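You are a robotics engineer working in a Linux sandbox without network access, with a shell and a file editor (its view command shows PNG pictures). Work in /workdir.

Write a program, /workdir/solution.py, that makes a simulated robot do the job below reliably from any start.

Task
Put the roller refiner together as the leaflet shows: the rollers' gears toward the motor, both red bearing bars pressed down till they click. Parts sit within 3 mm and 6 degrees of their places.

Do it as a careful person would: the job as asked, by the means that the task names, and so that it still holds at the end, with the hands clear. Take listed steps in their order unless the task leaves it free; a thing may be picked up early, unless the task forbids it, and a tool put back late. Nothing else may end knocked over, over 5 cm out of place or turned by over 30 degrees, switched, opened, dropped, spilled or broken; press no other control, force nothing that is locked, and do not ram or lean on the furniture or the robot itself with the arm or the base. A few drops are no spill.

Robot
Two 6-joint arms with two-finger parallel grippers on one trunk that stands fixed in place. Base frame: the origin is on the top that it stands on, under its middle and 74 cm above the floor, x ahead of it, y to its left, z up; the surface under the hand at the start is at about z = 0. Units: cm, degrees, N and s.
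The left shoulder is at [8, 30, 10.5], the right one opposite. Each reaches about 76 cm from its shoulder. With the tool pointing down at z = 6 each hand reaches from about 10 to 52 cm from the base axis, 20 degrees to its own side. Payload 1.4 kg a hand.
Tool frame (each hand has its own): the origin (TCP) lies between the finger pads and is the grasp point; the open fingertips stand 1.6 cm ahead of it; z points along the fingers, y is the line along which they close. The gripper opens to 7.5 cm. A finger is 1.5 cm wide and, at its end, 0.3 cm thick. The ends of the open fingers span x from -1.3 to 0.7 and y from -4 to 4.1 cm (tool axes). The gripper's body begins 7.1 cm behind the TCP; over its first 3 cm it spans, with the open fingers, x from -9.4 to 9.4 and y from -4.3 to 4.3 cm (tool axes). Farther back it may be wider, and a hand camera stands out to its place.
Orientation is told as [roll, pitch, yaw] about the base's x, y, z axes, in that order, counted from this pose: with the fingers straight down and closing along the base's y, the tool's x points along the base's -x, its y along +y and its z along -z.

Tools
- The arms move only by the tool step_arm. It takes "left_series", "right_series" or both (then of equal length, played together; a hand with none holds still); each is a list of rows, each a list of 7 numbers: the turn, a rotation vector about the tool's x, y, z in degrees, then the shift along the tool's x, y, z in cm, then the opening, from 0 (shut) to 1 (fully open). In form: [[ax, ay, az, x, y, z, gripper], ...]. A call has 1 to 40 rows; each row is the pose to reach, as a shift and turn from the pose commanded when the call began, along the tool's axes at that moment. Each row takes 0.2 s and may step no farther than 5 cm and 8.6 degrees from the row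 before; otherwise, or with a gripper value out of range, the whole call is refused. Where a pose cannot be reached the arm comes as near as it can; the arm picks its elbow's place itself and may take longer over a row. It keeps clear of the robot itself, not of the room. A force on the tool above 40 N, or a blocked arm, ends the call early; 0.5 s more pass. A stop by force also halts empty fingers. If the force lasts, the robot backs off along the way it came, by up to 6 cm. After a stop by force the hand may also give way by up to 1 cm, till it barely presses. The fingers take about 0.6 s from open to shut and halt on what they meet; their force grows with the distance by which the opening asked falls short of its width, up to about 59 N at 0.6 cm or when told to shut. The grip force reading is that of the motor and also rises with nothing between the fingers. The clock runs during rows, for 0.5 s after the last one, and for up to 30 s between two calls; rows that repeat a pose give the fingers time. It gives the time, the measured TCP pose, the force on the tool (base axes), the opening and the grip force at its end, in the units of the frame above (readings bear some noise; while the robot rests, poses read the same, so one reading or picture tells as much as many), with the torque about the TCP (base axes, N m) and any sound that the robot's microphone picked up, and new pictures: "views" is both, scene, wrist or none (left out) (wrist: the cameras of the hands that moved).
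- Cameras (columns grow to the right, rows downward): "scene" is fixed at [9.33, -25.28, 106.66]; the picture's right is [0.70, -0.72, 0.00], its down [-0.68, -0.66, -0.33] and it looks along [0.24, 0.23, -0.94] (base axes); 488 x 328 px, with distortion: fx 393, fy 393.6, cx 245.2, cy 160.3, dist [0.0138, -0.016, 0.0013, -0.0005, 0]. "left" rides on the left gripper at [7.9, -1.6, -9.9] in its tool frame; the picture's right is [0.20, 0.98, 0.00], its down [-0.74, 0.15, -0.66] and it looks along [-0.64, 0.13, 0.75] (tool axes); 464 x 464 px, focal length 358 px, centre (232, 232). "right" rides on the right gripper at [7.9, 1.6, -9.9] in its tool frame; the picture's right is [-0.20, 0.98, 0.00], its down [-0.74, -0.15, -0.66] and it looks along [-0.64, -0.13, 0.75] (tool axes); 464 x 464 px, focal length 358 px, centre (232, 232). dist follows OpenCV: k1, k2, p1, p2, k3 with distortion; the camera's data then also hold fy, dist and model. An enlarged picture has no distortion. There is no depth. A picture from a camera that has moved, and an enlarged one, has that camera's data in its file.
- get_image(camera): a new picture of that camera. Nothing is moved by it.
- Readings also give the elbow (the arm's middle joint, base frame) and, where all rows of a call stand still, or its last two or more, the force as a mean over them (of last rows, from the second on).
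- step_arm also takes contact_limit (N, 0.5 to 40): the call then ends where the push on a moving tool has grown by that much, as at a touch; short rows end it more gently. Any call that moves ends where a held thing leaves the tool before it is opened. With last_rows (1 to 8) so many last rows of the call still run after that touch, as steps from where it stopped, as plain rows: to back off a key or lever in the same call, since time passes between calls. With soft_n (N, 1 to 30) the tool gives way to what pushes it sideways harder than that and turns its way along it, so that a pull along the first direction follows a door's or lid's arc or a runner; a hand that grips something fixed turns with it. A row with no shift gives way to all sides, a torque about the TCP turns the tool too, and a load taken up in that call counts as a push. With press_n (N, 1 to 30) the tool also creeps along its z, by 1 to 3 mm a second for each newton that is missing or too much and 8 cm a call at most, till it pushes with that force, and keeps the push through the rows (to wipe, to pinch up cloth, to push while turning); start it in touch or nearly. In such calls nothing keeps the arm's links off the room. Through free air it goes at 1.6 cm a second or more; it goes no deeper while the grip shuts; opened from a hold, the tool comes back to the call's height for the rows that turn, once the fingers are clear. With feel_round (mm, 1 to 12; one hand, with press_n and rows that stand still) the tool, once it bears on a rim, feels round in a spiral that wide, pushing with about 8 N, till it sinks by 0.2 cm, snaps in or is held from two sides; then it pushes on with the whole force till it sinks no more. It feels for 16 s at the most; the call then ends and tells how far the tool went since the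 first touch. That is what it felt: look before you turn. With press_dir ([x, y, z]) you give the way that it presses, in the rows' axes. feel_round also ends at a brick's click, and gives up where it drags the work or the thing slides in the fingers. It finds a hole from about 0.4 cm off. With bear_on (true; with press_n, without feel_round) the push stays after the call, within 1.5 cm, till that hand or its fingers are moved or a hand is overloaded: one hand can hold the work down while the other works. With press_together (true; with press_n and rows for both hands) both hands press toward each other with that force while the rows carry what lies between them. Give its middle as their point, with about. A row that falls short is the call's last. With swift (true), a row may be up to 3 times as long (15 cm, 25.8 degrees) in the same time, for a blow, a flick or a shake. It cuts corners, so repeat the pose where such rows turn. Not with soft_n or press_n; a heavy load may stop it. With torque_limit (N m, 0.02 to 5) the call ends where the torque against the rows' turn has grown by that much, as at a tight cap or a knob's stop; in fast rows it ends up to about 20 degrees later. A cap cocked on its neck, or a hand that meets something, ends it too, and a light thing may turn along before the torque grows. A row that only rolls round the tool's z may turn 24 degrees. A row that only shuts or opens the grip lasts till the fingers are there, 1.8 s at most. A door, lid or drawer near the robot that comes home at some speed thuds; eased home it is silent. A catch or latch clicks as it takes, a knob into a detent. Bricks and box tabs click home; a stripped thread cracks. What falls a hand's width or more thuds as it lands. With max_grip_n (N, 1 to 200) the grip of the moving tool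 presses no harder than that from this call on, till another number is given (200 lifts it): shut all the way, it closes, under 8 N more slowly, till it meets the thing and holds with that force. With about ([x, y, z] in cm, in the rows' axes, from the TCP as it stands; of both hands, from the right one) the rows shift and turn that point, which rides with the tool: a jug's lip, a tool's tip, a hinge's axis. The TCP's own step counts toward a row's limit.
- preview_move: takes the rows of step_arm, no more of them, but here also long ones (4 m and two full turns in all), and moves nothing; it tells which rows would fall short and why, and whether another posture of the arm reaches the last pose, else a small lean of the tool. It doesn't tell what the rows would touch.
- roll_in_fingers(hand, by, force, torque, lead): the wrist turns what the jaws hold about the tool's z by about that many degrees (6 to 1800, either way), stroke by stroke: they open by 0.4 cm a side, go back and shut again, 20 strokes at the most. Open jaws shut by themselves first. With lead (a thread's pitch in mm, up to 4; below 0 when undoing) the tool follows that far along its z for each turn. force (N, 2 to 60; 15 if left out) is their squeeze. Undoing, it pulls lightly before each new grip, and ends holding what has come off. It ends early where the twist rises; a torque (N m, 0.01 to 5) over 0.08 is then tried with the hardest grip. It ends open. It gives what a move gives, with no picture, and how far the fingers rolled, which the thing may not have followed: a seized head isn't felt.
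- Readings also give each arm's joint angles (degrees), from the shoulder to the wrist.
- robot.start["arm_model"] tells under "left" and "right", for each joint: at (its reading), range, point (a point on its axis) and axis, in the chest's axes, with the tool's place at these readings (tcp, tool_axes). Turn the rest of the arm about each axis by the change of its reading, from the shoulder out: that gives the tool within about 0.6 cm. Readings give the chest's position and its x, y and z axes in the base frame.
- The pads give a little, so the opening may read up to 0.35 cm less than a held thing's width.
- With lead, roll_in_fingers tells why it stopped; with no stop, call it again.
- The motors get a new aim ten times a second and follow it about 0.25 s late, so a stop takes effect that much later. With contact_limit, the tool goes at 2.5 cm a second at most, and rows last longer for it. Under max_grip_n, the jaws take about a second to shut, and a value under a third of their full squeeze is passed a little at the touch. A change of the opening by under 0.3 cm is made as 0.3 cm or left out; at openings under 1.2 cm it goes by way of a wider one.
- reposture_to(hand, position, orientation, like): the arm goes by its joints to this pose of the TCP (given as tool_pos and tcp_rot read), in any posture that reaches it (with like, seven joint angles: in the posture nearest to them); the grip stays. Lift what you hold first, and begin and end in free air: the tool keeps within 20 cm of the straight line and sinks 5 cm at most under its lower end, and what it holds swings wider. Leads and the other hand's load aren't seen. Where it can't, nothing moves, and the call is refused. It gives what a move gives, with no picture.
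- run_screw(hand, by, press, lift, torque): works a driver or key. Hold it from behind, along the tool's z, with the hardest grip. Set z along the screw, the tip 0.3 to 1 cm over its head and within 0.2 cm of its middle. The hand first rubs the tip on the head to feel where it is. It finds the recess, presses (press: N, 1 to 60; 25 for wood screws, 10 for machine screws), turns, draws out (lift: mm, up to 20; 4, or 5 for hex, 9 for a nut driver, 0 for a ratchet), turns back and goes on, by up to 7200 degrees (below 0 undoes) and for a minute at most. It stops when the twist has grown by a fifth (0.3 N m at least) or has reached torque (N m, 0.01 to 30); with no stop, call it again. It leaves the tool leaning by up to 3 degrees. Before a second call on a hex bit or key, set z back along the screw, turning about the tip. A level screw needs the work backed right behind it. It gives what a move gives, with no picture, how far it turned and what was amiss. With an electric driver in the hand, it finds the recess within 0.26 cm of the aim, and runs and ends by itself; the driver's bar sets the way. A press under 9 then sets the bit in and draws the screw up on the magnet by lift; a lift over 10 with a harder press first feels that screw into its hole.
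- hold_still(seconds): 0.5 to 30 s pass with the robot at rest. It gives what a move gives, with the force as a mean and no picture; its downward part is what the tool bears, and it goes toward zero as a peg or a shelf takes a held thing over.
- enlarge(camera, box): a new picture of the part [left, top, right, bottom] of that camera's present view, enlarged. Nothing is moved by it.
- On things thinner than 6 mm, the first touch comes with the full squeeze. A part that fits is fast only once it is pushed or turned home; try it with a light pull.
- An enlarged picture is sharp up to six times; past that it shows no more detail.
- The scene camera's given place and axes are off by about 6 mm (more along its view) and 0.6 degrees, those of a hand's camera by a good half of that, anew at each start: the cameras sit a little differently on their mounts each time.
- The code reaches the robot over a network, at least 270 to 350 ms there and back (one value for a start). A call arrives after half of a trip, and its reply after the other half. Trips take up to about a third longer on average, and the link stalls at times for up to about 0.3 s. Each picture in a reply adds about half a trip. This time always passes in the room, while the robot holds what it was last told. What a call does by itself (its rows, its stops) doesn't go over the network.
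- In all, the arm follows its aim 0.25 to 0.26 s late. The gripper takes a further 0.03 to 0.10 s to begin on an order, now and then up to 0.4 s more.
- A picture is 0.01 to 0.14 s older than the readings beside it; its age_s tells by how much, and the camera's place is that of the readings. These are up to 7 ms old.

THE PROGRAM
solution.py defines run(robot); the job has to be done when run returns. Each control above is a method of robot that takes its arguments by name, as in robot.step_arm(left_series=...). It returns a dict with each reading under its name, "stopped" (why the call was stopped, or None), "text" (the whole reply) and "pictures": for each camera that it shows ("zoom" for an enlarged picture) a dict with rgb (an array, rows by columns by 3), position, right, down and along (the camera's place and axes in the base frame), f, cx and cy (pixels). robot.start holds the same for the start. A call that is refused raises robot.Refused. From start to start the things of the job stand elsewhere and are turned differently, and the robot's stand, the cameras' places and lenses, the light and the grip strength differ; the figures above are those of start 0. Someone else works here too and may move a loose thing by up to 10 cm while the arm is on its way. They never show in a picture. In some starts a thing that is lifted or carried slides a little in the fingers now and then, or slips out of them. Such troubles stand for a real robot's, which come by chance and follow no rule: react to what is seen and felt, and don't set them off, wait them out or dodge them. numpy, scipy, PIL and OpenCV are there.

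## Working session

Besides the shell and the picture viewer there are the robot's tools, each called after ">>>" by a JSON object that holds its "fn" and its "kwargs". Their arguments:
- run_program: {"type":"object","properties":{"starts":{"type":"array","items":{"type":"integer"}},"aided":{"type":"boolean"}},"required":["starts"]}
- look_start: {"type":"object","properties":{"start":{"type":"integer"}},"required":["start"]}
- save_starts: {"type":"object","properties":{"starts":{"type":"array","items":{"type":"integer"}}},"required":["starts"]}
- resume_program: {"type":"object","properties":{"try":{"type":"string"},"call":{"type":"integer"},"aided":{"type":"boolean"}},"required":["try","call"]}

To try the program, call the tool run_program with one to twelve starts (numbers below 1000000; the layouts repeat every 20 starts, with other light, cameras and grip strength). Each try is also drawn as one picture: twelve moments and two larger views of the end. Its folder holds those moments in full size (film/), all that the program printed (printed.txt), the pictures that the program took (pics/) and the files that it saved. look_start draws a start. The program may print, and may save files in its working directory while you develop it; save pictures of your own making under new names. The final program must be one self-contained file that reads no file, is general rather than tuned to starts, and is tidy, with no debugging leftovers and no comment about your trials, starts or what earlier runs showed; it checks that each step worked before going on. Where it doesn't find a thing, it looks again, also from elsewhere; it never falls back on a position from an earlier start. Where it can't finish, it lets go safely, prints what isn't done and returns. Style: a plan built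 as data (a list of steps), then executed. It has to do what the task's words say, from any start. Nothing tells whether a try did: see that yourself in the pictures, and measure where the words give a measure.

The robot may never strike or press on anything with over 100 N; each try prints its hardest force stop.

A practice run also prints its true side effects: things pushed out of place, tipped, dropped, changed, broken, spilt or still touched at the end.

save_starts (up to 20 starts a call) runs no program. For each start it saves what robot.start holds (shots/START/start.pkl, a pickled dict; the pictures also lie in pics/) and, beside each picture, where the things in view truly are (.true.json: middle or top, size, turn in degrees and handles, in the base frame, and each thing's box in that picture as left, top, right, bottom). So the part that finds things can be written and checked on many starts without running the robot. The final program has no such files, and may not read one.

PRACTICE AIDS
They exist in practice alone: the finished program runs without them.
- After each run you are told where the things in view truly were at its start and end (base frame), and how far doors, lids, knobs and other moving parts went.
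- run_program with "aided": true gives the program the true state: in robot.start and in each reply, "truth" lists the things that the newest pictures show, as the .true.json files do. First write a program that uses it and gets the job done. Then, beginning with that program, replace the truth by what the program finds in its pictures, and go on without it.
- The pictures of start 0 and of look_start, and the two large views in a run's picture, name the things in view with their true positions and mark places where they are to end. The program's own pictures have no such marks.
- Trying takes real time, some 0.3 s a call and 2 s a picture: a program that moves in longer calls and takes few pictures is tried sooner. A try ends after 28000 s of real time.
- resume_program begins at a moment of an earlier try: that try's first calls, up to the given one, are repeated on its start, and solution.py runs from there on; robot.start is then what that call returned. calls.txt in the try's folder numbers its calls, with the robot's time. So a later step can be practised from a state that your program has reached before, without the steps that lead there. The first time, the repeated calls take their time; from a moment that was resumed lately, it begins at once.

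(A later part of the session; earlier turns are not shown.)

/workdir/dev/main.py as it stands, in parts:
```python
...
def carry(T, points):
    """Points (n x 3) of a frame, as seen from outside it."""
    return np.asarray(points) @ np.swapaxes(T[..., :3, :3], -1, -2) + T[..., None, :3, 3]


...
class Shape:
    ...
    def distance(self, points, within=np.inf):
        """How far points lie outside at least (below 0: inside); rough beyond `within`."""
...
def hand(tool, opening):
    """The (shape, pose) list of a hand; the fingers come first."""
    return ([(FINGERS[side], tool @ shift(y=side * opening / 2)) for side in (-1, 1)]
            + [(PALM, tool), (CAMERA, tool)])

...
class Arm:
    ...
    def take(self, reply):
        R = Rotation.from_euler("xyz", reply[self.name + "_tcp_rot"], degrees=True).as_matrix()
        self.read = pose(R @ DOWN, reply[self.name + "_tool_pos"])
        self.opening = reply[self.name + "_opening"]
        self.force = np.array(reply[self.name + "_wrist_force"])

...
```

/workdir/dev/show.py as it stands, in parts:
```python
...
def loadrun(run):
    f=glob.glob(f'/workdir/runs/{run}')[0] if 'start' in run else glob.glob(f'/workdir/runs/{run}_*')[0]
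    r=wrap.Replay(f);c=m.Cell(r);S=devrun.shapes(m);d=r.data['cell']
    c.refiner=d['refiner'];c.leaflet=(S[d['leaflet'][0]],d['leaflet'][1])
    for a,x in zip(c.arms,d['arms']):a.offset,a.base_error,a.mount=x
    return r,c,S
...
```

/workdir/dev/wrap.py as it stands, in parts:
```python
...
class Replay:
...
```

```bash
cd /workdir; cat > tmp/t63.py <<'E'
from show import *
import glob
def gap(H,sh):
    out=[]
    for s,T in H:
        P=m.carry(T,s.points);d=sh.distance(P);k=d.argmin();out.append((d[k],P[k]))
    k=int(np.argmin([o[0] for o in out]));return f'{out[k][0]:.2f} part{k} at {out[k][1]}'
for run,ids in(('026_start165',(345,346,361)),('026_start175',(363,364,378,395,409))):
    r,c,S=loadrun(run);a=c.arms[1]
    for i in ids:
        a.take(r.log[i][2]);H=m.hand(a.read,a.opening);print(run,i,a.read[:3,3],a.q,'pole',gap(H,m.POLE),'mount',gap(H,m.MOUNTS))
for f in sorted(glob.glob('runs/0[12]*/log.pkl')):
    if int(f[5:8])<19:continue
    r=wrap.Replay(f[:-8])
    for i,x in enumerate(r.log):
        if isinstance(x[2],dict) and 'out of reach' in x[2].get('text','') and x[0]=='step_arm':
            a=m.Arm(r,'left' if 'left_series' in x[1] else 'right');a.take(x[2]);H=m.hand(a.read,a.opening)
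            print(f[5:-8],i,[l for l in x[2]['text'].splitlines() if 'reach' in l][0][-85:-25],a.read[:3,3],'pole',gap(H,m.POLE),'mount',gap(H,m.MOUNTS))
E
./py tmp/t63.py; ./tr 026_start164 "set the pan" 170 | grep -v "sight REF" | sed -n '49,85p'
```

```text
026_start165 345 [ 9.37 -7.2   4.56] [ 84.99  -8.26 129.51  50.87  -7.38 -53.41] pole 0.72 part2 at [ 3.6  -1.5  12.41] mount 9.00 part1 at [  8.2  -10.83   9.6 ]
026_start165 346 [ 9.15 -6.97  2.59] [ 85.58  -5.68 132.03  46.2   -7.32 -53.  ] pole 0.39 part2 at [ 3.04 -1.59 10.38] mount 8.23 part2 at [  7.32 -11.57   8.7 ]
026_start165 361 [ 17.12 -15.42   1.73] [ 41.52 -11.13 139.5   54.7    2.81  82.86] pole 7.56 part3 at [ 8.9  -8.55 13.73] mount 5.56 part0 at [ 14.73 -16.97   6.16]
026_start175 363 [ -1.24 -11.17   5.13] [ 94.96 -36.37 150.46  37.91 -29.85 -44.89] pole 3.01 part0 at [-2.17 -5.9  15.26] mount 3.71 part3 at [ 10.06 -22.39   8.17]
026_start175 364 [ -1.71 -10.86   4.58] [ 96.39 -35.17 151.46  34.84 -29.31 -42.9 ] pole 2.69 part2 at [-1.86 -5.57 15.62] mount 3.67 part3 at [  9.54 -22.14   7.58]
026_start175 378 [ -1.82 -10.75   4.47] [ 96.92 -34.82 151.59  34.13 -28.94 -42.55] pole 2.59 part2 at [-2.01 -5.48 15.52] mount 3.72 part3 at [  9.44 -22.02   7.49]
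026_start175 395 [ -2.81 -10.3    3.45] [103.54 -29.97 150.67  30.82 -22.73 -37.54] pole 2.44 part0 at [-2.72 -6.35  9.42] mount 3.56 part3 at [  8.21 -21.52   7.27]
026_start175 409 [ -2.66 -10.52   3.45] [103.28 -30.03 150.46  31.85 -22.81 -37.97] pole 2.52 part0 at [-2.61 -6.52  9.38] mount 3.47 part3 at [  8.31 -21.65   7.77]
020_start3 87  (row 20: joint 4 at its end (1 is at the shoulder); short b [26.6  -4.08 26.28] pole 18.73 part2 at [21.62 -7.17 33.67] mount 16.00 part3 at [ 22.23 -16.5   30.  ]
022_start135 446 : row 2 (row 2: the arm would meet the robot's body; short b [  7.85 -15.73   4.71] pole 5.11 part3 at [ 1.27 -7.99 14.45] mount 2.54 part0 at [  7.52 -17.26   3.13]
022_start135 468 : row 3 (row 3: the arm would meet the robot's body; short b [  7.82 -15.7    4.51] pole 5.03 part3 at [ 1.22 -7.91 14.19] mount 2.49 part0 at [  7.59 -17.35   3.09]
022_start135 481 : row 6 (row 6: the arm would meet the robot's body; short b [  9.   -16.84   3.06] pole 7.60 part3 at [ 6.19 -9.96 14.6 ] mount 1.34 part0 at [  8.85 -18.46   1.94]
022_start135 490 : row 1 (row 1: the arm would meet the robot's body; short b [  7.86 -16.05   5.05] pole 5.16 part3 at [ 1.57 -8.04 14.77] mount 2.85 part0 at [  7.51 -17.46   3.45]
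022_start135 504 : row 1 (row 1: the arm would meet the robot's body; short b [  8.48 -16.71   5.08] pole 7.13 part0 at [  5.02 -10.45  13.81] mount 2.70 part2 at [  8.68 -22.75  12.57]
026_start165 346 : row 7 (row 7: the arm would meet the robot's body; short b [ 9.15 -6.97  2.59] pole 0.39 part2 at [ 3.04 -1.59 10.38] mount 8.23 part2 at [  7.32 -11.57   8.7 ]
026_start175 364 : row 4 (row 4: the arm would meet the robot's body; short b [ -1.71 -10.86   4.58] pole 2.69 part2 at [-1.86 -5.57 15.62] mount 3.67 part3 at [  9.54 -22.14   7.58]
026_start175 378 : row 5 (row 5: the arm would meet the robot's body; short b [ -1.82 -10.75   4.47] pole 2.59 part2 at [-2.01 -5.48 15.52] mount 3.72 part3 at [  9.44 -22.02   7.49]
026_start175 395 : row 8 (row 8: the arm would meet the robot's body; short b [ -2.81 -10.3    3.45] pole 2.44 part0 at [-2.72 -6.35  9.42] mount 3.56 part3 at [  8.21 -21.52   7.27]
[124] at [-0.16 0.06 2.75] yaw -90.5 up [-1.1 -4.6] true [0.3 0. 2.4] yaw 180 tilt 3
[125] r approach1 0.51 to [35.12 -10. 5.76] err [-0.14 -0.04 -0.02] 0.73deg F [3. 1. -2.]
[127] fit#62 gauge PAN s 0.36/0.23 w 9.1 moved [0.02 -0.01 0.] [-1.6 1.9 -0.4]
[127] at [-0.12 -0.05 3.11] yaw -90.5 up [1.4 -2.6] true [0.3 -0.1 2.7] yaw 180 tilt 1
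[133] r settle6 0.26 to [35.11 -10.04 5.51] err [-0.14 0. -0.15] 0.31deg F [-1. 0. -1.] sag [-0.04 -0.09 -0.24 -0.96 0.38 -0.09]
[134] r approach1 0.52 to [35.11 -10.04 4.86] err [-0.14 0.02 0.3] 0.35deg F [0. -0. 4.]
[135] r approach1 0.96 to [35.11 -10.04 4.21] err [-0.11 0.02 0.82] 0.34deg F [-1. -0. 6.]
[137] fit#65 gauge PAN s 0.30/0.20 w 6.8 moved [-0.02 0.17 0.24] [0.4 2.4 -0.5]
[137] at [-0.17 0.19 2.88] yaw -90.3 up [-0.5 -2.6] true [0.1 0.1 2.3] yaw 181 tilt 1
[137] fit#66 gauge PAN s 0.32/0.16 w 7.4 moved [-0.01 0.02 0.05] [0.1 0.8 0.2]
[137] at [-0.18 0.2 2.94] yaw -90.2 up [-0.6 -3.5] true [0.1 0.1 2.3] yaw 181 tilt 1
[138] r approach1 0.34 to [35.13 -10.22 5.28] err [-0.22 0.16 0.03] 1.18deg F [-1. 0. -1.]
[140] fit#69 gauge PAN s 0.25/0.15 w 5.2 moved [0.14 -0.06 -0.14] [0.2 0.8 -0.5]
[140] at [-0.15 0.12 3.06] yaw -90.2 up [-0.7 -1.9] true [0. 0. 2.5] yaw 182 tilt 3
[140] fit#70 gauge PAN s 0.26/0.12 w 5.6 moved [0.07 0.02 0.15] [-0.3 3.1 -0.]
[140] at [-0.08 0.13 3.21] yaw -90.2 up [-0.3 -4.9] true [0. 0. 2.5] yaw 182 tilt 3
[146] r settle6 0.27 to [35.12 -10.19 5.22] err [-0.25 -0.06 0.1] 0.27deg F [-6. -2. 2.] sag [-0.1 1.05 0.14 -3.66 1.39 -0.8]
[148] fit#73 gauge PAN s 0.25/0.15 w 5.0 moved [-0.12 0.12 0.01] [-0.6 2.5 0.7]
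[148] at [-0.18 0.06 3.21] yaw -89.2 up [0.6 -2.8] true [0. 0. 2.6] yaw 182 tilt 6
[154] r settle6 0.31 to [35.08 -10.32 5.09] err [-0.06 0.07 -0.21] 0.38deg F [-6. -1. 3.] sag [-0.55 1.3 0.01 -4.14 2.2 -0.25]
[156] fit#76 gauge PAN s 0.25/0.18 w 4.3 moved [-0.14 -0.07 -0.4] [1.6 -0.5 1.8]
[156] at [-0.05 0.01 2.5] yaw -87.9 up [-1.6 0.3] true [0. 0. 2.4] yaw 182 tilt 1
[162] r settle6 0.86 to [34.95 -10.19 5.74] err [0.09 -0.13 0.06] 0.24deg F [-1. 1. -2.] sag [-0.32 -0.21 -0.58 -2.5 2.04 0.14]
[163] r approach1 0.73 to [34.95 -10.19 5.09] err [0.06 -0.12 0.22] 0.26deg F [-2. -0. 2.]
[164] r approach1 0.88 to [34.95 -10.19 4.44] err [0.08 -0.13 0.43] 0.31deg F [-3. -0. 3.]
[166] fit#79 gauge PAN s 0.35/0.33 w 7.5 moved [-0.41 0.05 0.31] [1.2 2.6 -1.1]
[166] at [-0.11 -0.09 2.52] yaw -91.3 up [-1. -2.4] true [0.3 -0.1 2.2] yaw 180 tilt 0
[167] r approach1 0.78 to [35.26 -10.21 5.6] err [-0.23 -0.09 -0.09] 1.14deg F [-1. 1. -2.]
[169] fit#82 gauge PAN s 0.34/0.27 w 8.4 moved [0.12 -0.01 0.07] [-0.3 3.4 -0.2]
[169] at [-0.1 -0.1 3.1] yaw -90.5 up [0.2 -4.5] true [0.1 -0.2 2.6] yaw 181 tilt 2
[175] r settle6 0.18 to [34.88 -10.21 5.46] err [0. -0.02 0.14] 0.38deg F [-0. -1. 2.] sag [0.21 -0.11 0.19 -3.91 2.5 -1.74]
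[176] r approach1 0.79 to [34.88 -10.21 4.81] err [-0.01 -0.03 0.69] 0.38deg F [-3. -1. 9.]
[178] fit#85 gauge PAN s 0.32/0.25 w 7.4 moved [0.01 -0.13 0.01] [0.5 3.8 -0.2]
[178] at [-0.15 -0.16 3.18] yaw -90.6 up [-0.6 -3.6] true [0.2 -0.2 2.9] yaw 181 tilt 0
[179] r approach1 0.22 to [35.02 -10.07 5.51] err [0.02 -0.11 0.27] 1.41deg F [2. -0. 4.]
[181] fit#88 gauge PAN s 0.28/0.20 w 5.3 moved [-0.11 -0.23 -0.52] [-1.2 0.1 1.6]
[181] at [0.03 -0.32 3.01] yaw -89.3 up [0.1 -0.4] true [0.2 -0.2 3.1] yaw 181 tilt 3
```

```bash
cd /workdir; ./py dev/show.py 026_start164 59,62,85 1.1 3
```

```text
(no output)
```

View /workdir/tmp/m0.png

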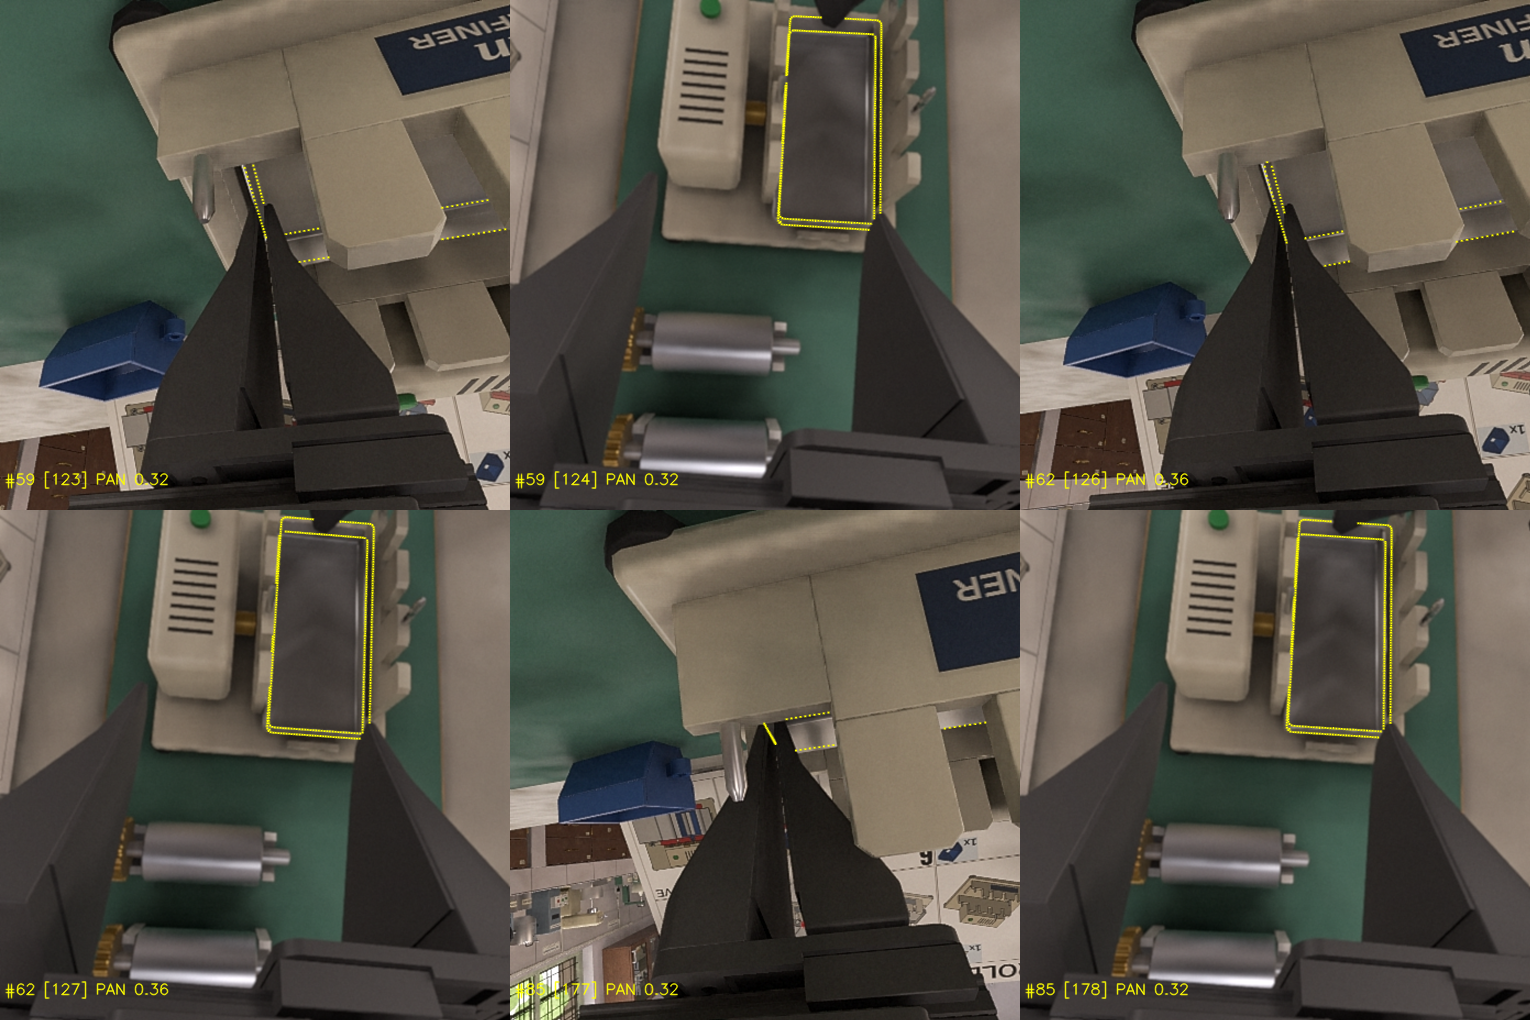

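```bash
cd /workdir && ls dev/src && wc -l dev/src/*
```

```text
10_geometry.py
20_models.py
30_arm.py
40_vision.py
50_calibration.py
55_parts.py
60_cell.py
65_survey.py
70_planner.py
80_skills.py
90_plan.py
  221 dev/src/10_geometry.py
  142 dev/src/20_models.py
  225 dev/src/30_arm.py
  309 dev/src/40_vision.py
   78 dev/src/50_calibration.py
  152 dev/src/55_parts.py
  254 dev/src/60_cell.py
  177 dev/src/65_survey.py
  185 dev/src/70_planner.py
  294 dev/src/80_skills.py
   51 dev/src/90_plan.py
 2088 total
```

```bash
cd /workdir && cat dev/src/55_parts.py dev/src/60_cell.py
```

```text
# ------------------------------------------------------------------- parts

@dataclass(eq=False)
class Grip:
    """The tool's pose in a part's frame, the width between the pads, and what it costs to choose it."""
    tool: np.ndarray
    width: float
    cost: float = 0.0


def grips(width, closing, approach, points, cost=0.0, pitches=(-35, -20, 0, 20, 35)):
    """Grips whose pads meet the part at (x, y, z, extra cost), leaning about the closing line."""
    axes = [np.c_[np.cross(y, approach), y, approach] for y in (np.array(closing), -np.array(closing))]
    return [Grip(pose(R, point) @ spin(Y, pitch) @ shift(z=PAD - TIP), width, cost + extra)
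            for *point, extra in points for R in axes for pitch in pitches]


@dataclass(eq=False)
class Kind:
    """What is known of a kind of part.

    paint, patch, patch_size: its telling colour, and where and how wide that is on it.
    rests: how it may lie, each with the turn after which it looks the same.
    alike: the turns that leave it as it is.
    gates: the heights over its seat at which it is about to enter something.
    play: how far beside and above its seat it may be seen and still count as in it.
    """
    name: str
    shape: Shape
    weight: float
    paint: str
    patch: tuple
    patch_size: float
    rests: list
    alike: np.ndarray
    gates: tuple
    play: tuple
    grips: list

    def more_grips(self):
        """Grips that lean a little differently, for a part that lies awkwardly."""
        pad = shift(z=TIP - PAD)
        return [Grip(grip.tool @ pad @ spin(Y, pitch) @ inv(pad), grip.width, grip.cost + 0.5)
                for grip in self.grips for pitch in (-10, -5, 5, 10)]


ALONG_X, ALONG_Y, ALONG_Z, FROM_ABOVE = (1, 0, 0), (0, 1, 0), (0, 0, 1), (0, 0, -1)
END_FOR_END = spin(Z, np.array([0, 180]))
PAN = Kind(
    "pan", pan_shape(), 1.4, "steel", (0, 0, 0.8), 8, [(np.eye(4), 180)], END_FOR_END, (7.3, 1.0), (0.22, 0.35),
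    grips(0.1, ALONG_X, FROM_ABOVE, [(8.45, y, 1.2, abs(y) / 3) for y in (0, -1.5, 1.5)])
    + grips(0.1, ALONG_Y, FROM_ABOVE, [(x, 3.62, 1, 1) for x in (0, -4, 4)]))
ROLLER = Kind(
    "roller", roller_shape(), 4.2, "brass", (5.5, 0, 0), 3, [(np.eye(4), 360)],
    spin(X, np.arange(0, 360, 7.5)), (4.9, 3.4), (0.35, 0.35),
    grips(4, ALONG_Y, FROM_ABOVE, [(x, 0, 0, abs(x - 0.4) / 2) for x in (0.4, -0.6, 1.4)]))
BAR = Kind(
    "bar", bar_shape(), 0.3, "red", (0, 0, 0.3), 10,
    [(spin(X, 90), 360), (np.eye(4), 180), (spin(X, 180), 180)], END_FOR_END, (3.1,), (0.35, 0.9),
    grips(1.2, ALONG_Y, FROM_ABOVE, [(x, 0, 0.6, abs(x)) for x in (0, -1.2, 1.2)])
    + grips(1.1, ALONG_Z, ALONG_Y, [(x, -0.2, 0.55, abs(x) / 8) for x in (-2.05, 2.05, -5.8, 5.8)])
    + grips(1.2, ALONG_Y, ALONG_Z, [(x, 0, 0.45, 1) for x in (-2.05, 2.05, -5.8, 5.8)]))
HOPPER = Kind(
    "hopper", hopper_shape(), 0.5, "blue", (0, 0, 2.2), 6,
    [(np.eye(4), 180), (spin(Y, 63), 360), (spin(Y, 180), 180), (spin(X, 80), 360)],
    END_FOR_END, (2.0,), (0.35, 0.3),
    grips(5.4, ALONG_X, FROM_ABOVE, [(0, y, 3.4, abs(y) / 2) for y in (0, -1.2, 1.2)])
    + grips(0.3, ALONG_Y, FROM_ABOVE, [(x, 3.35, 3.6, 1.5) for x in (0, -1.2, 1.2)],
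            pitches=(-50, -35, -20, 0, 20, 35, 50))
    + grips(0.3, ALONG_X, FROM_ABOVE, [(2.55, y, 3.5, 1.5) for y in (0, -1.8, 1.8)])
    + grips(7, ALONG_Y, ALONG_X, [(-1.7, 0, 3.2, 2)], pitches=np.arange(-75, 76, 15))
    + grips(5.4, ALONG_X, ALONG_Y, [(0, -2.2, 3.4, 2)]))
CHUTE = Kind(
    "chute", chute_shape(), 1.0, "steel", (0.3, 0, 0.7), 6,
    [(spin(Y, -21), 360), (np.eye(4), 360), (spin(Y, 137), 360), (spin(Y, 180), 360)],
    np.eye(4)[None], (4.2, 2.3), (0.35, 0.3),
    grips(0.2, ALONG_Y, FROM_ABOVE, [(x, y, z, extra) for y in (-3.65, 3.65) for x, z, extra in
                                     ((-1.3, 2.1, 0.3), (1.6, 1.3, 0), (0.3, 2.3, 0.6), (2.3, 0.6, 0.3))],
          pitches=(-50, -35, -20, 0, 20, 35, 50)))

# Shut fingertips just over the middle of a bar.
PRESSES = [grip for closing in (ALONG_X, ALONG_Y) for grip in grips(0, closing, FROM_ABOVE, [(0, 0, 2.2, 0)])]


@dataclass(eq=False)
class Part:
    """One part. Its pose is None while it is lost or in a hand; its seat is set once it sits.

    last: its pose when it got lost; tries: how often it was offered up since it was picked.
    """
    kind: Kind
    pose: np.ndarray = None
    seat: np.ndarray = None
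    last: np.ndarray = None
    tries: int = 0


def patches(kind, views, points, taken):
    """The places on a grid where a kind's paint stands out most, one by one."""
    paint, count = mosaic(views, lambda view: view.paint(kind.paint), points)
    paint *= np.sqrt(np.minimum(count / 3, 1))
    for shape, T in taken:
        for height in (0, carry(T, [shape.middle])[0, Z]):
            paint[shape.distance(carry(inv(T), points * (1, 1, 0) + (0, 0, height)), 1) < 0.7] = 0
    width = 0.35 * kind.patch_size / (points[1, 0, X] - points[0, 0, X])
    amount = cv2.GaussianBlur(paint, (0, 0), width) - 0.8 * cv2.GaussianBlur(paint, (0, 0), 2.5 * width)
    while amount.max() > 0.025:
        place = points[np.unravel_index(amount.argmax(), amount.shape)]
        amount[norm(points - place, axis=-1) < 1.5 + 0.5 * kind.patch_size] = 0
        yield place


def credit(kind, T, views, others):
    """From 0 to 1: less where a part would be in the place of something else, or lacks its colour."""
    shape, share = kind.shape, 1.0
    if any(other is shape and apart(T, P, shape.middle)[0] < 1 for other, P in others):
        return 0.0
    if kind.paint == "steel":
        points = shape.middle + shape.half * box(*[np.linspace(-0.8, 0.8, 9)] * 3)
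        points = carry(T, points[shape.distance(points) < 0.3])
        share = np.concatenate([[0]] + [sample(view.paint("steel"), view.pixels(points)[None])[0]
                                        [view.shows(points, others)] for view in views]).mean()
    sunk = -clearance([(shape, T)], others + [(TABLE, shift(z=-0.3))], 0)
    return np.clip(2 - 2.5 * sunk, 0, 1) * min(0.3 + 1.5 * share, 1)


def recognise(kind, place, floor, views, others):
    """The best fit of a part that rests at about a height, with its patch of paint near a place."""
    def merit(view):
        eye = view.camera[:3, 3]
        shown = view.shows(place + box((-3, 0, 3), (-3, 0, 3), [0]) * kind.shape.radius / 5, others)
        return shown.mean() ** 2 * (eye[Z] - place[Z]) / norm(eye - place) ** 2

    views = [view for view in sorted(views, key=merit, reverse=True)[:4] if merit(view) > 0.002]
    fits = []
    for view in views[:2]:
        scale = view.focal / norm(view.camera[:3, 3] - place)
        step = min(np.degrees(9 / (scale * kind.shape.radius)), 15)
        for rest, period in kind.rests:
            lift = floor - carry(rest, kind.shape.corners)[:, Z].min()
            patch = carry(rest, [kind.patch])[0]
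            poses = (shift(*place[:2], lift) @ spin(Z, np.arange(0, period, step)) @ shift(*-patch[:2]) @ rest)
            for T in search([view], kind.shape, poses, 3.5 * scale, others, 3):
                fits.append(track([view], kind.shape, T, leeway((6, 6, 5), 1), others))
    fits = [track(views, kind.shape, fit.pose, leeway(4, 0.6), others)
            for fit in sorted(fits, key=lambda fit: -fit.worth)[:8]]
    for fit in fits:
        fit.credit = credit(kind, fit.pose, views, others)
    return max(fits, key=lambda fit: fit.worth, default=Fit(np.eye(4)))


# ---------------------------------------------------------------- the cell

TABLE = Shape([(box((-15, 80), (-100, 70), (-20, 0)), "table")], gap=20)
POLE = Shape([(lathe(Z, (0, 0), [(0, 4.5), (7, 4.5)], 12), "black"),
              (lathe(Z, (0, 0), [(7, 3), (90, 3)], 8), "black")], gap=1)
# The arms' feet, and the room round them that the robot keeps its hands out of.
MOUNTS, KEEP_OUT = (
    Shape([(solid, "black") for y in (-30, 30) for solid in (
        lathe(Z, (6, y), [(0, 5 + d), (14 + d, 5 + d)], 12),
        prism(Z, (0, 0.6 + d), rounded((2.2 - d, 9.8 + d), (y - 10.2 - d, y + 10.2 + d), d + 0.1, 2)))], gap=1)
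    for d in (0, 2))
# The room that the leaflet takes up behind its foot, where its place is known and where it isn't.
LEAFLET, BACKDROP = (Shape([(prism(Y, (-y, y), [(-1.2, -1), (13.6, 28), (40, 28), (40, -1)]), "paper")], gap=2)
                     for y in (25, 40))
ENVELOPE = Shape([(box((-5.2, 5.2), (-7, 7), (0, PIN_TOP)), "cream"),
                  (box((-6, 12.2), (-11.3, 10), (0, 8.3)), "cream")], gap=2)
LOOSE_TOP = 6.3
PARKED = np.array([35, -25, 95, 70, 0, 0.0])
LINK_BALLS = 12


class Cell:
    """The robot's surroundings, as far as they are known, and safe ways through them."""

    def __init__(self, robot):
        self.robot, self.random = robot, np.random.default_rng(0)
        self.arms = [Arm(robot, "left"), Arm(robot, "right")]
        self.refiner, self.leaflet = None, (BACKDROP, shift(x=45))
        self.parts, self.shunned = [], []

    def other(self, arm):
        return self.arms[arm is self.arms[0]]

    def holder(self):
        return next((arm for arm in self.arms if arm.load), None)

    def seated(self, seat):
        return next((part for part in self.parts if part.seat is seat), None)

    @contextlib.contextmanager
    def risking(self, arm, posture):
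        """Notes a posture as one to shun, should a setback come of it."""
        try:
            yield
        except Setback as setback:
            self.shunned.append((arm, posture, 8 if isinstance(setback, NoWay) else 1.5))
            raise

    def dislike(self, arm, postures):
        """What postures cost for being like shunned ones."""
        return sum(cost * np.nan_to_num(np.exp(-(norm(postures - posture, axis=-1) / 30) ** 2))
                   for owner, posture, cost in self.shunned if owner is arm)

    def lying(self, without=None):
        return [(part.kind.shape, part.pose) for part in self.parts
                if part is not without and part.pose is not None]

    def scenery(self, without=None):
        """What may hide a part from a camera."""
        return ([(REFINER, self.refiner), (BOARD, shift(z=-0.3) @ self.refiner),
                 (POLE, np.eye(4)), (MOUNTS, np.eye(4))] + self.lying(without))

    def obstacles(self, without=None):
        """What a hand must not touch. The supports lie a little low, as the fingertips may graze them."""
        return self.scenery(without) + [(TABLE, shift(z=-0.3)), (KEEP_OUT, np.eye(4)), self.leaflet]

    def zones(self):
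        """What an arm keeps out of when it travels."""
        if self.refiner is None:
            return [(TABLE, shift(z=12.5)), self.leaflet]
        tall = [(shape, T) for shape, T in self.lying() if carry(T, shape.corners)[:, Z].max() > LOOSE_TOP]
        return [(TABLE, shift(z=LOOSE_TOP)), self.leaflet, (ENVELOPE, self.refiner)] + tall

    def gaps(self, arm, postures, only_links=False):
        """For each posture, the gap from the arm to each thing that it must not touch, itself included."""
        centres, radii = arm.balls(postures)
        last = LINK_BALLS if only_links else len(radii)
        spans = norm(centres[:, LINK_BALLS:, None] - centres[:, None, :4], axis=-1) - radii[:4]
        columns = [spans.min(2) - radii[LINK_BALLS:], (MOUNTS.distance(centres, 8) - radii)[:, 4:last]]
        columns += [(shape.distance(carry(inv(T), centres), 8) - radii)[:, 2:last]
                    for shape, T in self.zones() + [(TABLE, np.eye(4)), (POLE, np.eye(4))]]
        return np.stack([column.min(1) for column in columns], axis=1)

    def route(self, arm, goal):
        """Postures that lead to a goal. The margin may be less only near both ends."""
        others, other_radii = self.other(arm).balls(self.other(arm).q)

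        def gaps(postures):
            centres, radii = arm.balls(postures)
            spans = (cdist(centres.reshape(-1, 3), others) - other_radii).min(1)
            return np.c_[self.gaps(arm, postures), (spans.reshape(centres.shape[:2]) - radii).min(1)]

        def free(postures):
            away = cdist(arm.tool(postures)[:, :3, 3], end_tools)
            needed = np.minimum((end_gaps + 0.3 * away[..., None]).min(1), margin) - 0.2
            return (gaps(postures) > needed).all(1) & (slack(postures) >= min(slack(ends).min(), 0) - 1)

        def open_way(a, b):
            return free(np.linspace(a, b, int(np.abs(a - b).max() / 1.5) + 2)).all()

        if slack(goal) < 0:
            raise NoWay(f"the {arm.name} arm doesn't reach there")
        ends, margin = np.array([arm.q, goal]), 2.5
        end_gaps, end_tools = gaps(ends), arm.tool(ends)[:, :3, 3]
        if open_way(*ends):
            return ends[1:]
        above = arm.solve(shift(z=np.arange(2, 16, 2))[:, None] @ arm.tool(ends)).reshape(-1, 6)
        for count, margin in ((150, 2.5), (600, 2.5), (1200, 1.8), (1200, 1.2)):
            mix = self.random.choice([0, 0, 0.3, 0.5, 0.7, 1, 1], (count, 1))
            scatter = self.random.normal(size=(count, 6)) * self.random.choice([3, 6, 12, 30], (count, 1))
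            nodes = ends[0] + mix * (ends[1] - ends[0]) + scatter + [0, -5, 0, 0, 0, 0]
            nodes = np.vstack([nodes, above[slack(above) > 0]])
            nodes = np.vstack([ends, nodes[free(nodes)]])
            lengths = cdist(nodes, nodes, w=[1, 1, 1, 0.5, 0.5, 0.2]) ** 1.2 + 15
            checked = {}
            while len(checked) < count:
                before = dijkstra(lengths, indices=1, return_predecessors=True)[1]
                if before[0] < 0:
                    break
                chain = [0]
                while chain[-1] != 1:
                    chain.append(before[chain[-1]])
                for a, b in zip(chain, chain[1:]):
                    if (a, b) not in checked:
                        checked[a, b] = open_way(nodes[a], nodes[b])
                    if not checked[a, b]:
                        lengths[a, b] = lengths[b, a] = 0
                        break
                else:
                    return nodes[chain[1:]]
        raise NoWay(f"the {arm.name} arm finds no free way")

    def travel(self, arm, goal):
        arm.sweep(self.route(arm, goal))

    def park(self, arm):
        goal = PARKED * [arm.side, 1, 1, 1, 1, 1]
        if np.abs(arm.q - goal).max() > 3:
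            self.travel(arm, goal)

    def viewpoints(self, arm, target, distances, count, slant=0.5, spread=1):
        """Safe postures in which the camera sees a point beside the fingers."""
        def basis(z, hint):
            x = unit(np.cross(hint, z))
            return np.stack([x, np.cross(z, x), z], axis=-1)

        random = self.random
        line = unit(np.c_[random.normal(size=(count, 2)) * slant, -np.ones(count)])
        ray = unit((0, -0.34, 1) + spread * random.uniform(-1, 1, (count, 3)) * (0.25, 0.08, 0))
        R = basis(line, random.normal(size=(count, 3))) @ np.swapaxes(basis(ray, (0, 1, 0)), 1, 2)
        postures = arm.solve(pose(R, target - line * random.uniform(*distances, (count, 1))) @ inv(arm.mount))
        postures = postures[slack(postures) > 2][:count // 20]
        return postures[self.gaps(arm, postures).min(1) > 3] if len(postures) else postures

    def in_sight(self, arm, postures, points):
        """For each posture, which points the camera sees well, past the fingers."""
        cameras = arm.tool(postures) @ arm.mount
        local = carry(inv(cameras), points)
        pixels = local[..., :2] / np.maximum(local[..., 2:], 1) * FOCAL + IMAGE / 2
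        free = sample(cv2.erode(free_pixels(arm.mount, arm.opening), np.ones((13, 13)), borderValue=0), pixels)
        distance = norm(local, axis=-1)
        steep = cameras[:, None, Z, 3] - points[:, Z] > 0.6 * distance
        seen = (free > 0.5) & (local[..., 2] > 5) & steep & (distance < 56)
        walls = [(POLE, np.eye(4)), (MOUNTS, np.eye(4))]
        walls += [] if self.refiner is None else [(ENVELOPE, self.refiner)]
        for row, camera in zip(seen, cameras):
            row[row] = ~hidden_by(walls, camera[:3, 3], points[row])
        return seen

    def picture(self, arm):
        other = self.other(arm)
        return View(arm, self.robot.get_image(camera=arm.name)["pictures"][arm.name], hand(other.tool(), other.opening))

    def picture_from(self, arm, posture):
        """A list of the one view from there; it is empty where the arm finds no way."""
        try:
            self.travel(arm, posture)
        except NoWay:
            return []
        return [self.picture(arm)]

    def look_at(self, arm, target, distances, count):
        """Views of a point from postures that differ as much as they can."""
        self.park(self.other(arm))
        postures = self.viewpoints(arm, target, distances, 5000)
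        if not len(postures):
            return []
        chosen, views = [postures[cdist(postures, [arm.q]).argmin()]], []
        while len(chosen) < count:
            chosen.append(postures[cdist(postures, chosen).min(1).argmax()])
        while chosen:
            views += self.picture_from(arm, chosen.pop(cdist(chosen, [arm.q]).argmin()))
        return views

    def watch(self, holder, tools, shape, T):
        """Takes the other arm, clear of the holder's way, to where it adds most to the holder's view.

        Gives a list of that arm, which is empty where it finds no such place.
        """
        def cost(q):
            other = sureness(Eye(arm, q, hand(tools[0], holder.opening)))
            return np.diag(np.linalg.inv(own + other)) @ weights

        def sureness(eye):
            return np.linalg.inv(eye.doubt(shape, T, centre, self.scenery())
                                 + eye.doubt(REFINER, self.refiner, centre, self.lying() + [(shape, T)]))

        arm, centre, path = self.other(holder), carry(T, [shape.middle])[0], holder.solve(tools)
        own, weights = sureness(Eye(holder, path[0])), [0.003, 0.003, 0.008, 1, 1, 0.3]
        others, other_radii = holder.balls(path)
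        for margin in (4, 3.5, 3, 3, 3):
            postures = self.viewpoints(arm, centre - (0, 0, 1.5), (19, 36), 40000, slant=1, spread=1.6)
            centres, radii = arm.balls(postures)
            free = [(cdist(own_balls, others.reshape(-1, 3)) - np.tile(other_radii, len(path))
                     - radii[:, None]).min() > margin for own_balls in centres]
            for q in sorted(postures[np.array(free, bool)][:120], key=cost)[:6]:
                with contextlib.suppress(NoWay):
                    self.travel(arm, q)
                    return [arm]
        return []

    def scan(self, points, times):
        """Takes pictures until each point was seen so many times, as far as the arms can."""
        views, wanted = [], np.full(len(points), times)
        for arm in sorted(self.arms, key=lambda arm: -arm.side * points[:, Y].mean()):
            own = (points[:, Y] * arm.side >= 0) & (wanted > 0)
            if own.sum() <= len(points) / 10:
                continue
            self.park(self.other(arm))
            targets = points[own][self.random.choice(own.sum(), 24)]
            postures = np.vstack([self.viewpoints(arm, target, (28, 45), 1000) for target in targets])
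            if not len(postures):
                continue
            seen = self.in_sight(arm, postures, points) & (points[:, Y] * arm.side > -8)
            eyes = (arm.tool(postures) @ arm.mount)[:, :3, 3]
            while True:
                worth = seen @ wanted ** 2 / (1 + np.abs(postures - arm.q).max(1) / 400)
                best = np.argmax(worth)
                if worth[best] < min(5, len(points) / 10):
                    break
                for view in self.picture_from(arm, postures[best]):
                    views.append(view)
                    wanted = np.maximum(wanted - seen[best], 0)
                seen[norm(eyes - eyes[best], axis=1) < 7] = False
        return views


def work_area():
    """Points on the table where parts may lie."""
    points = box(np.arange(2, 60, 4), np.arange(-66, 48, 4), [1])
    reach = np.hypot(points[:, X] - 6, np.abs(points[:, Y]) - 30)
    return points[(reach > 9) & (reach < 62) & (POLE.distance(points) > 2)]
```

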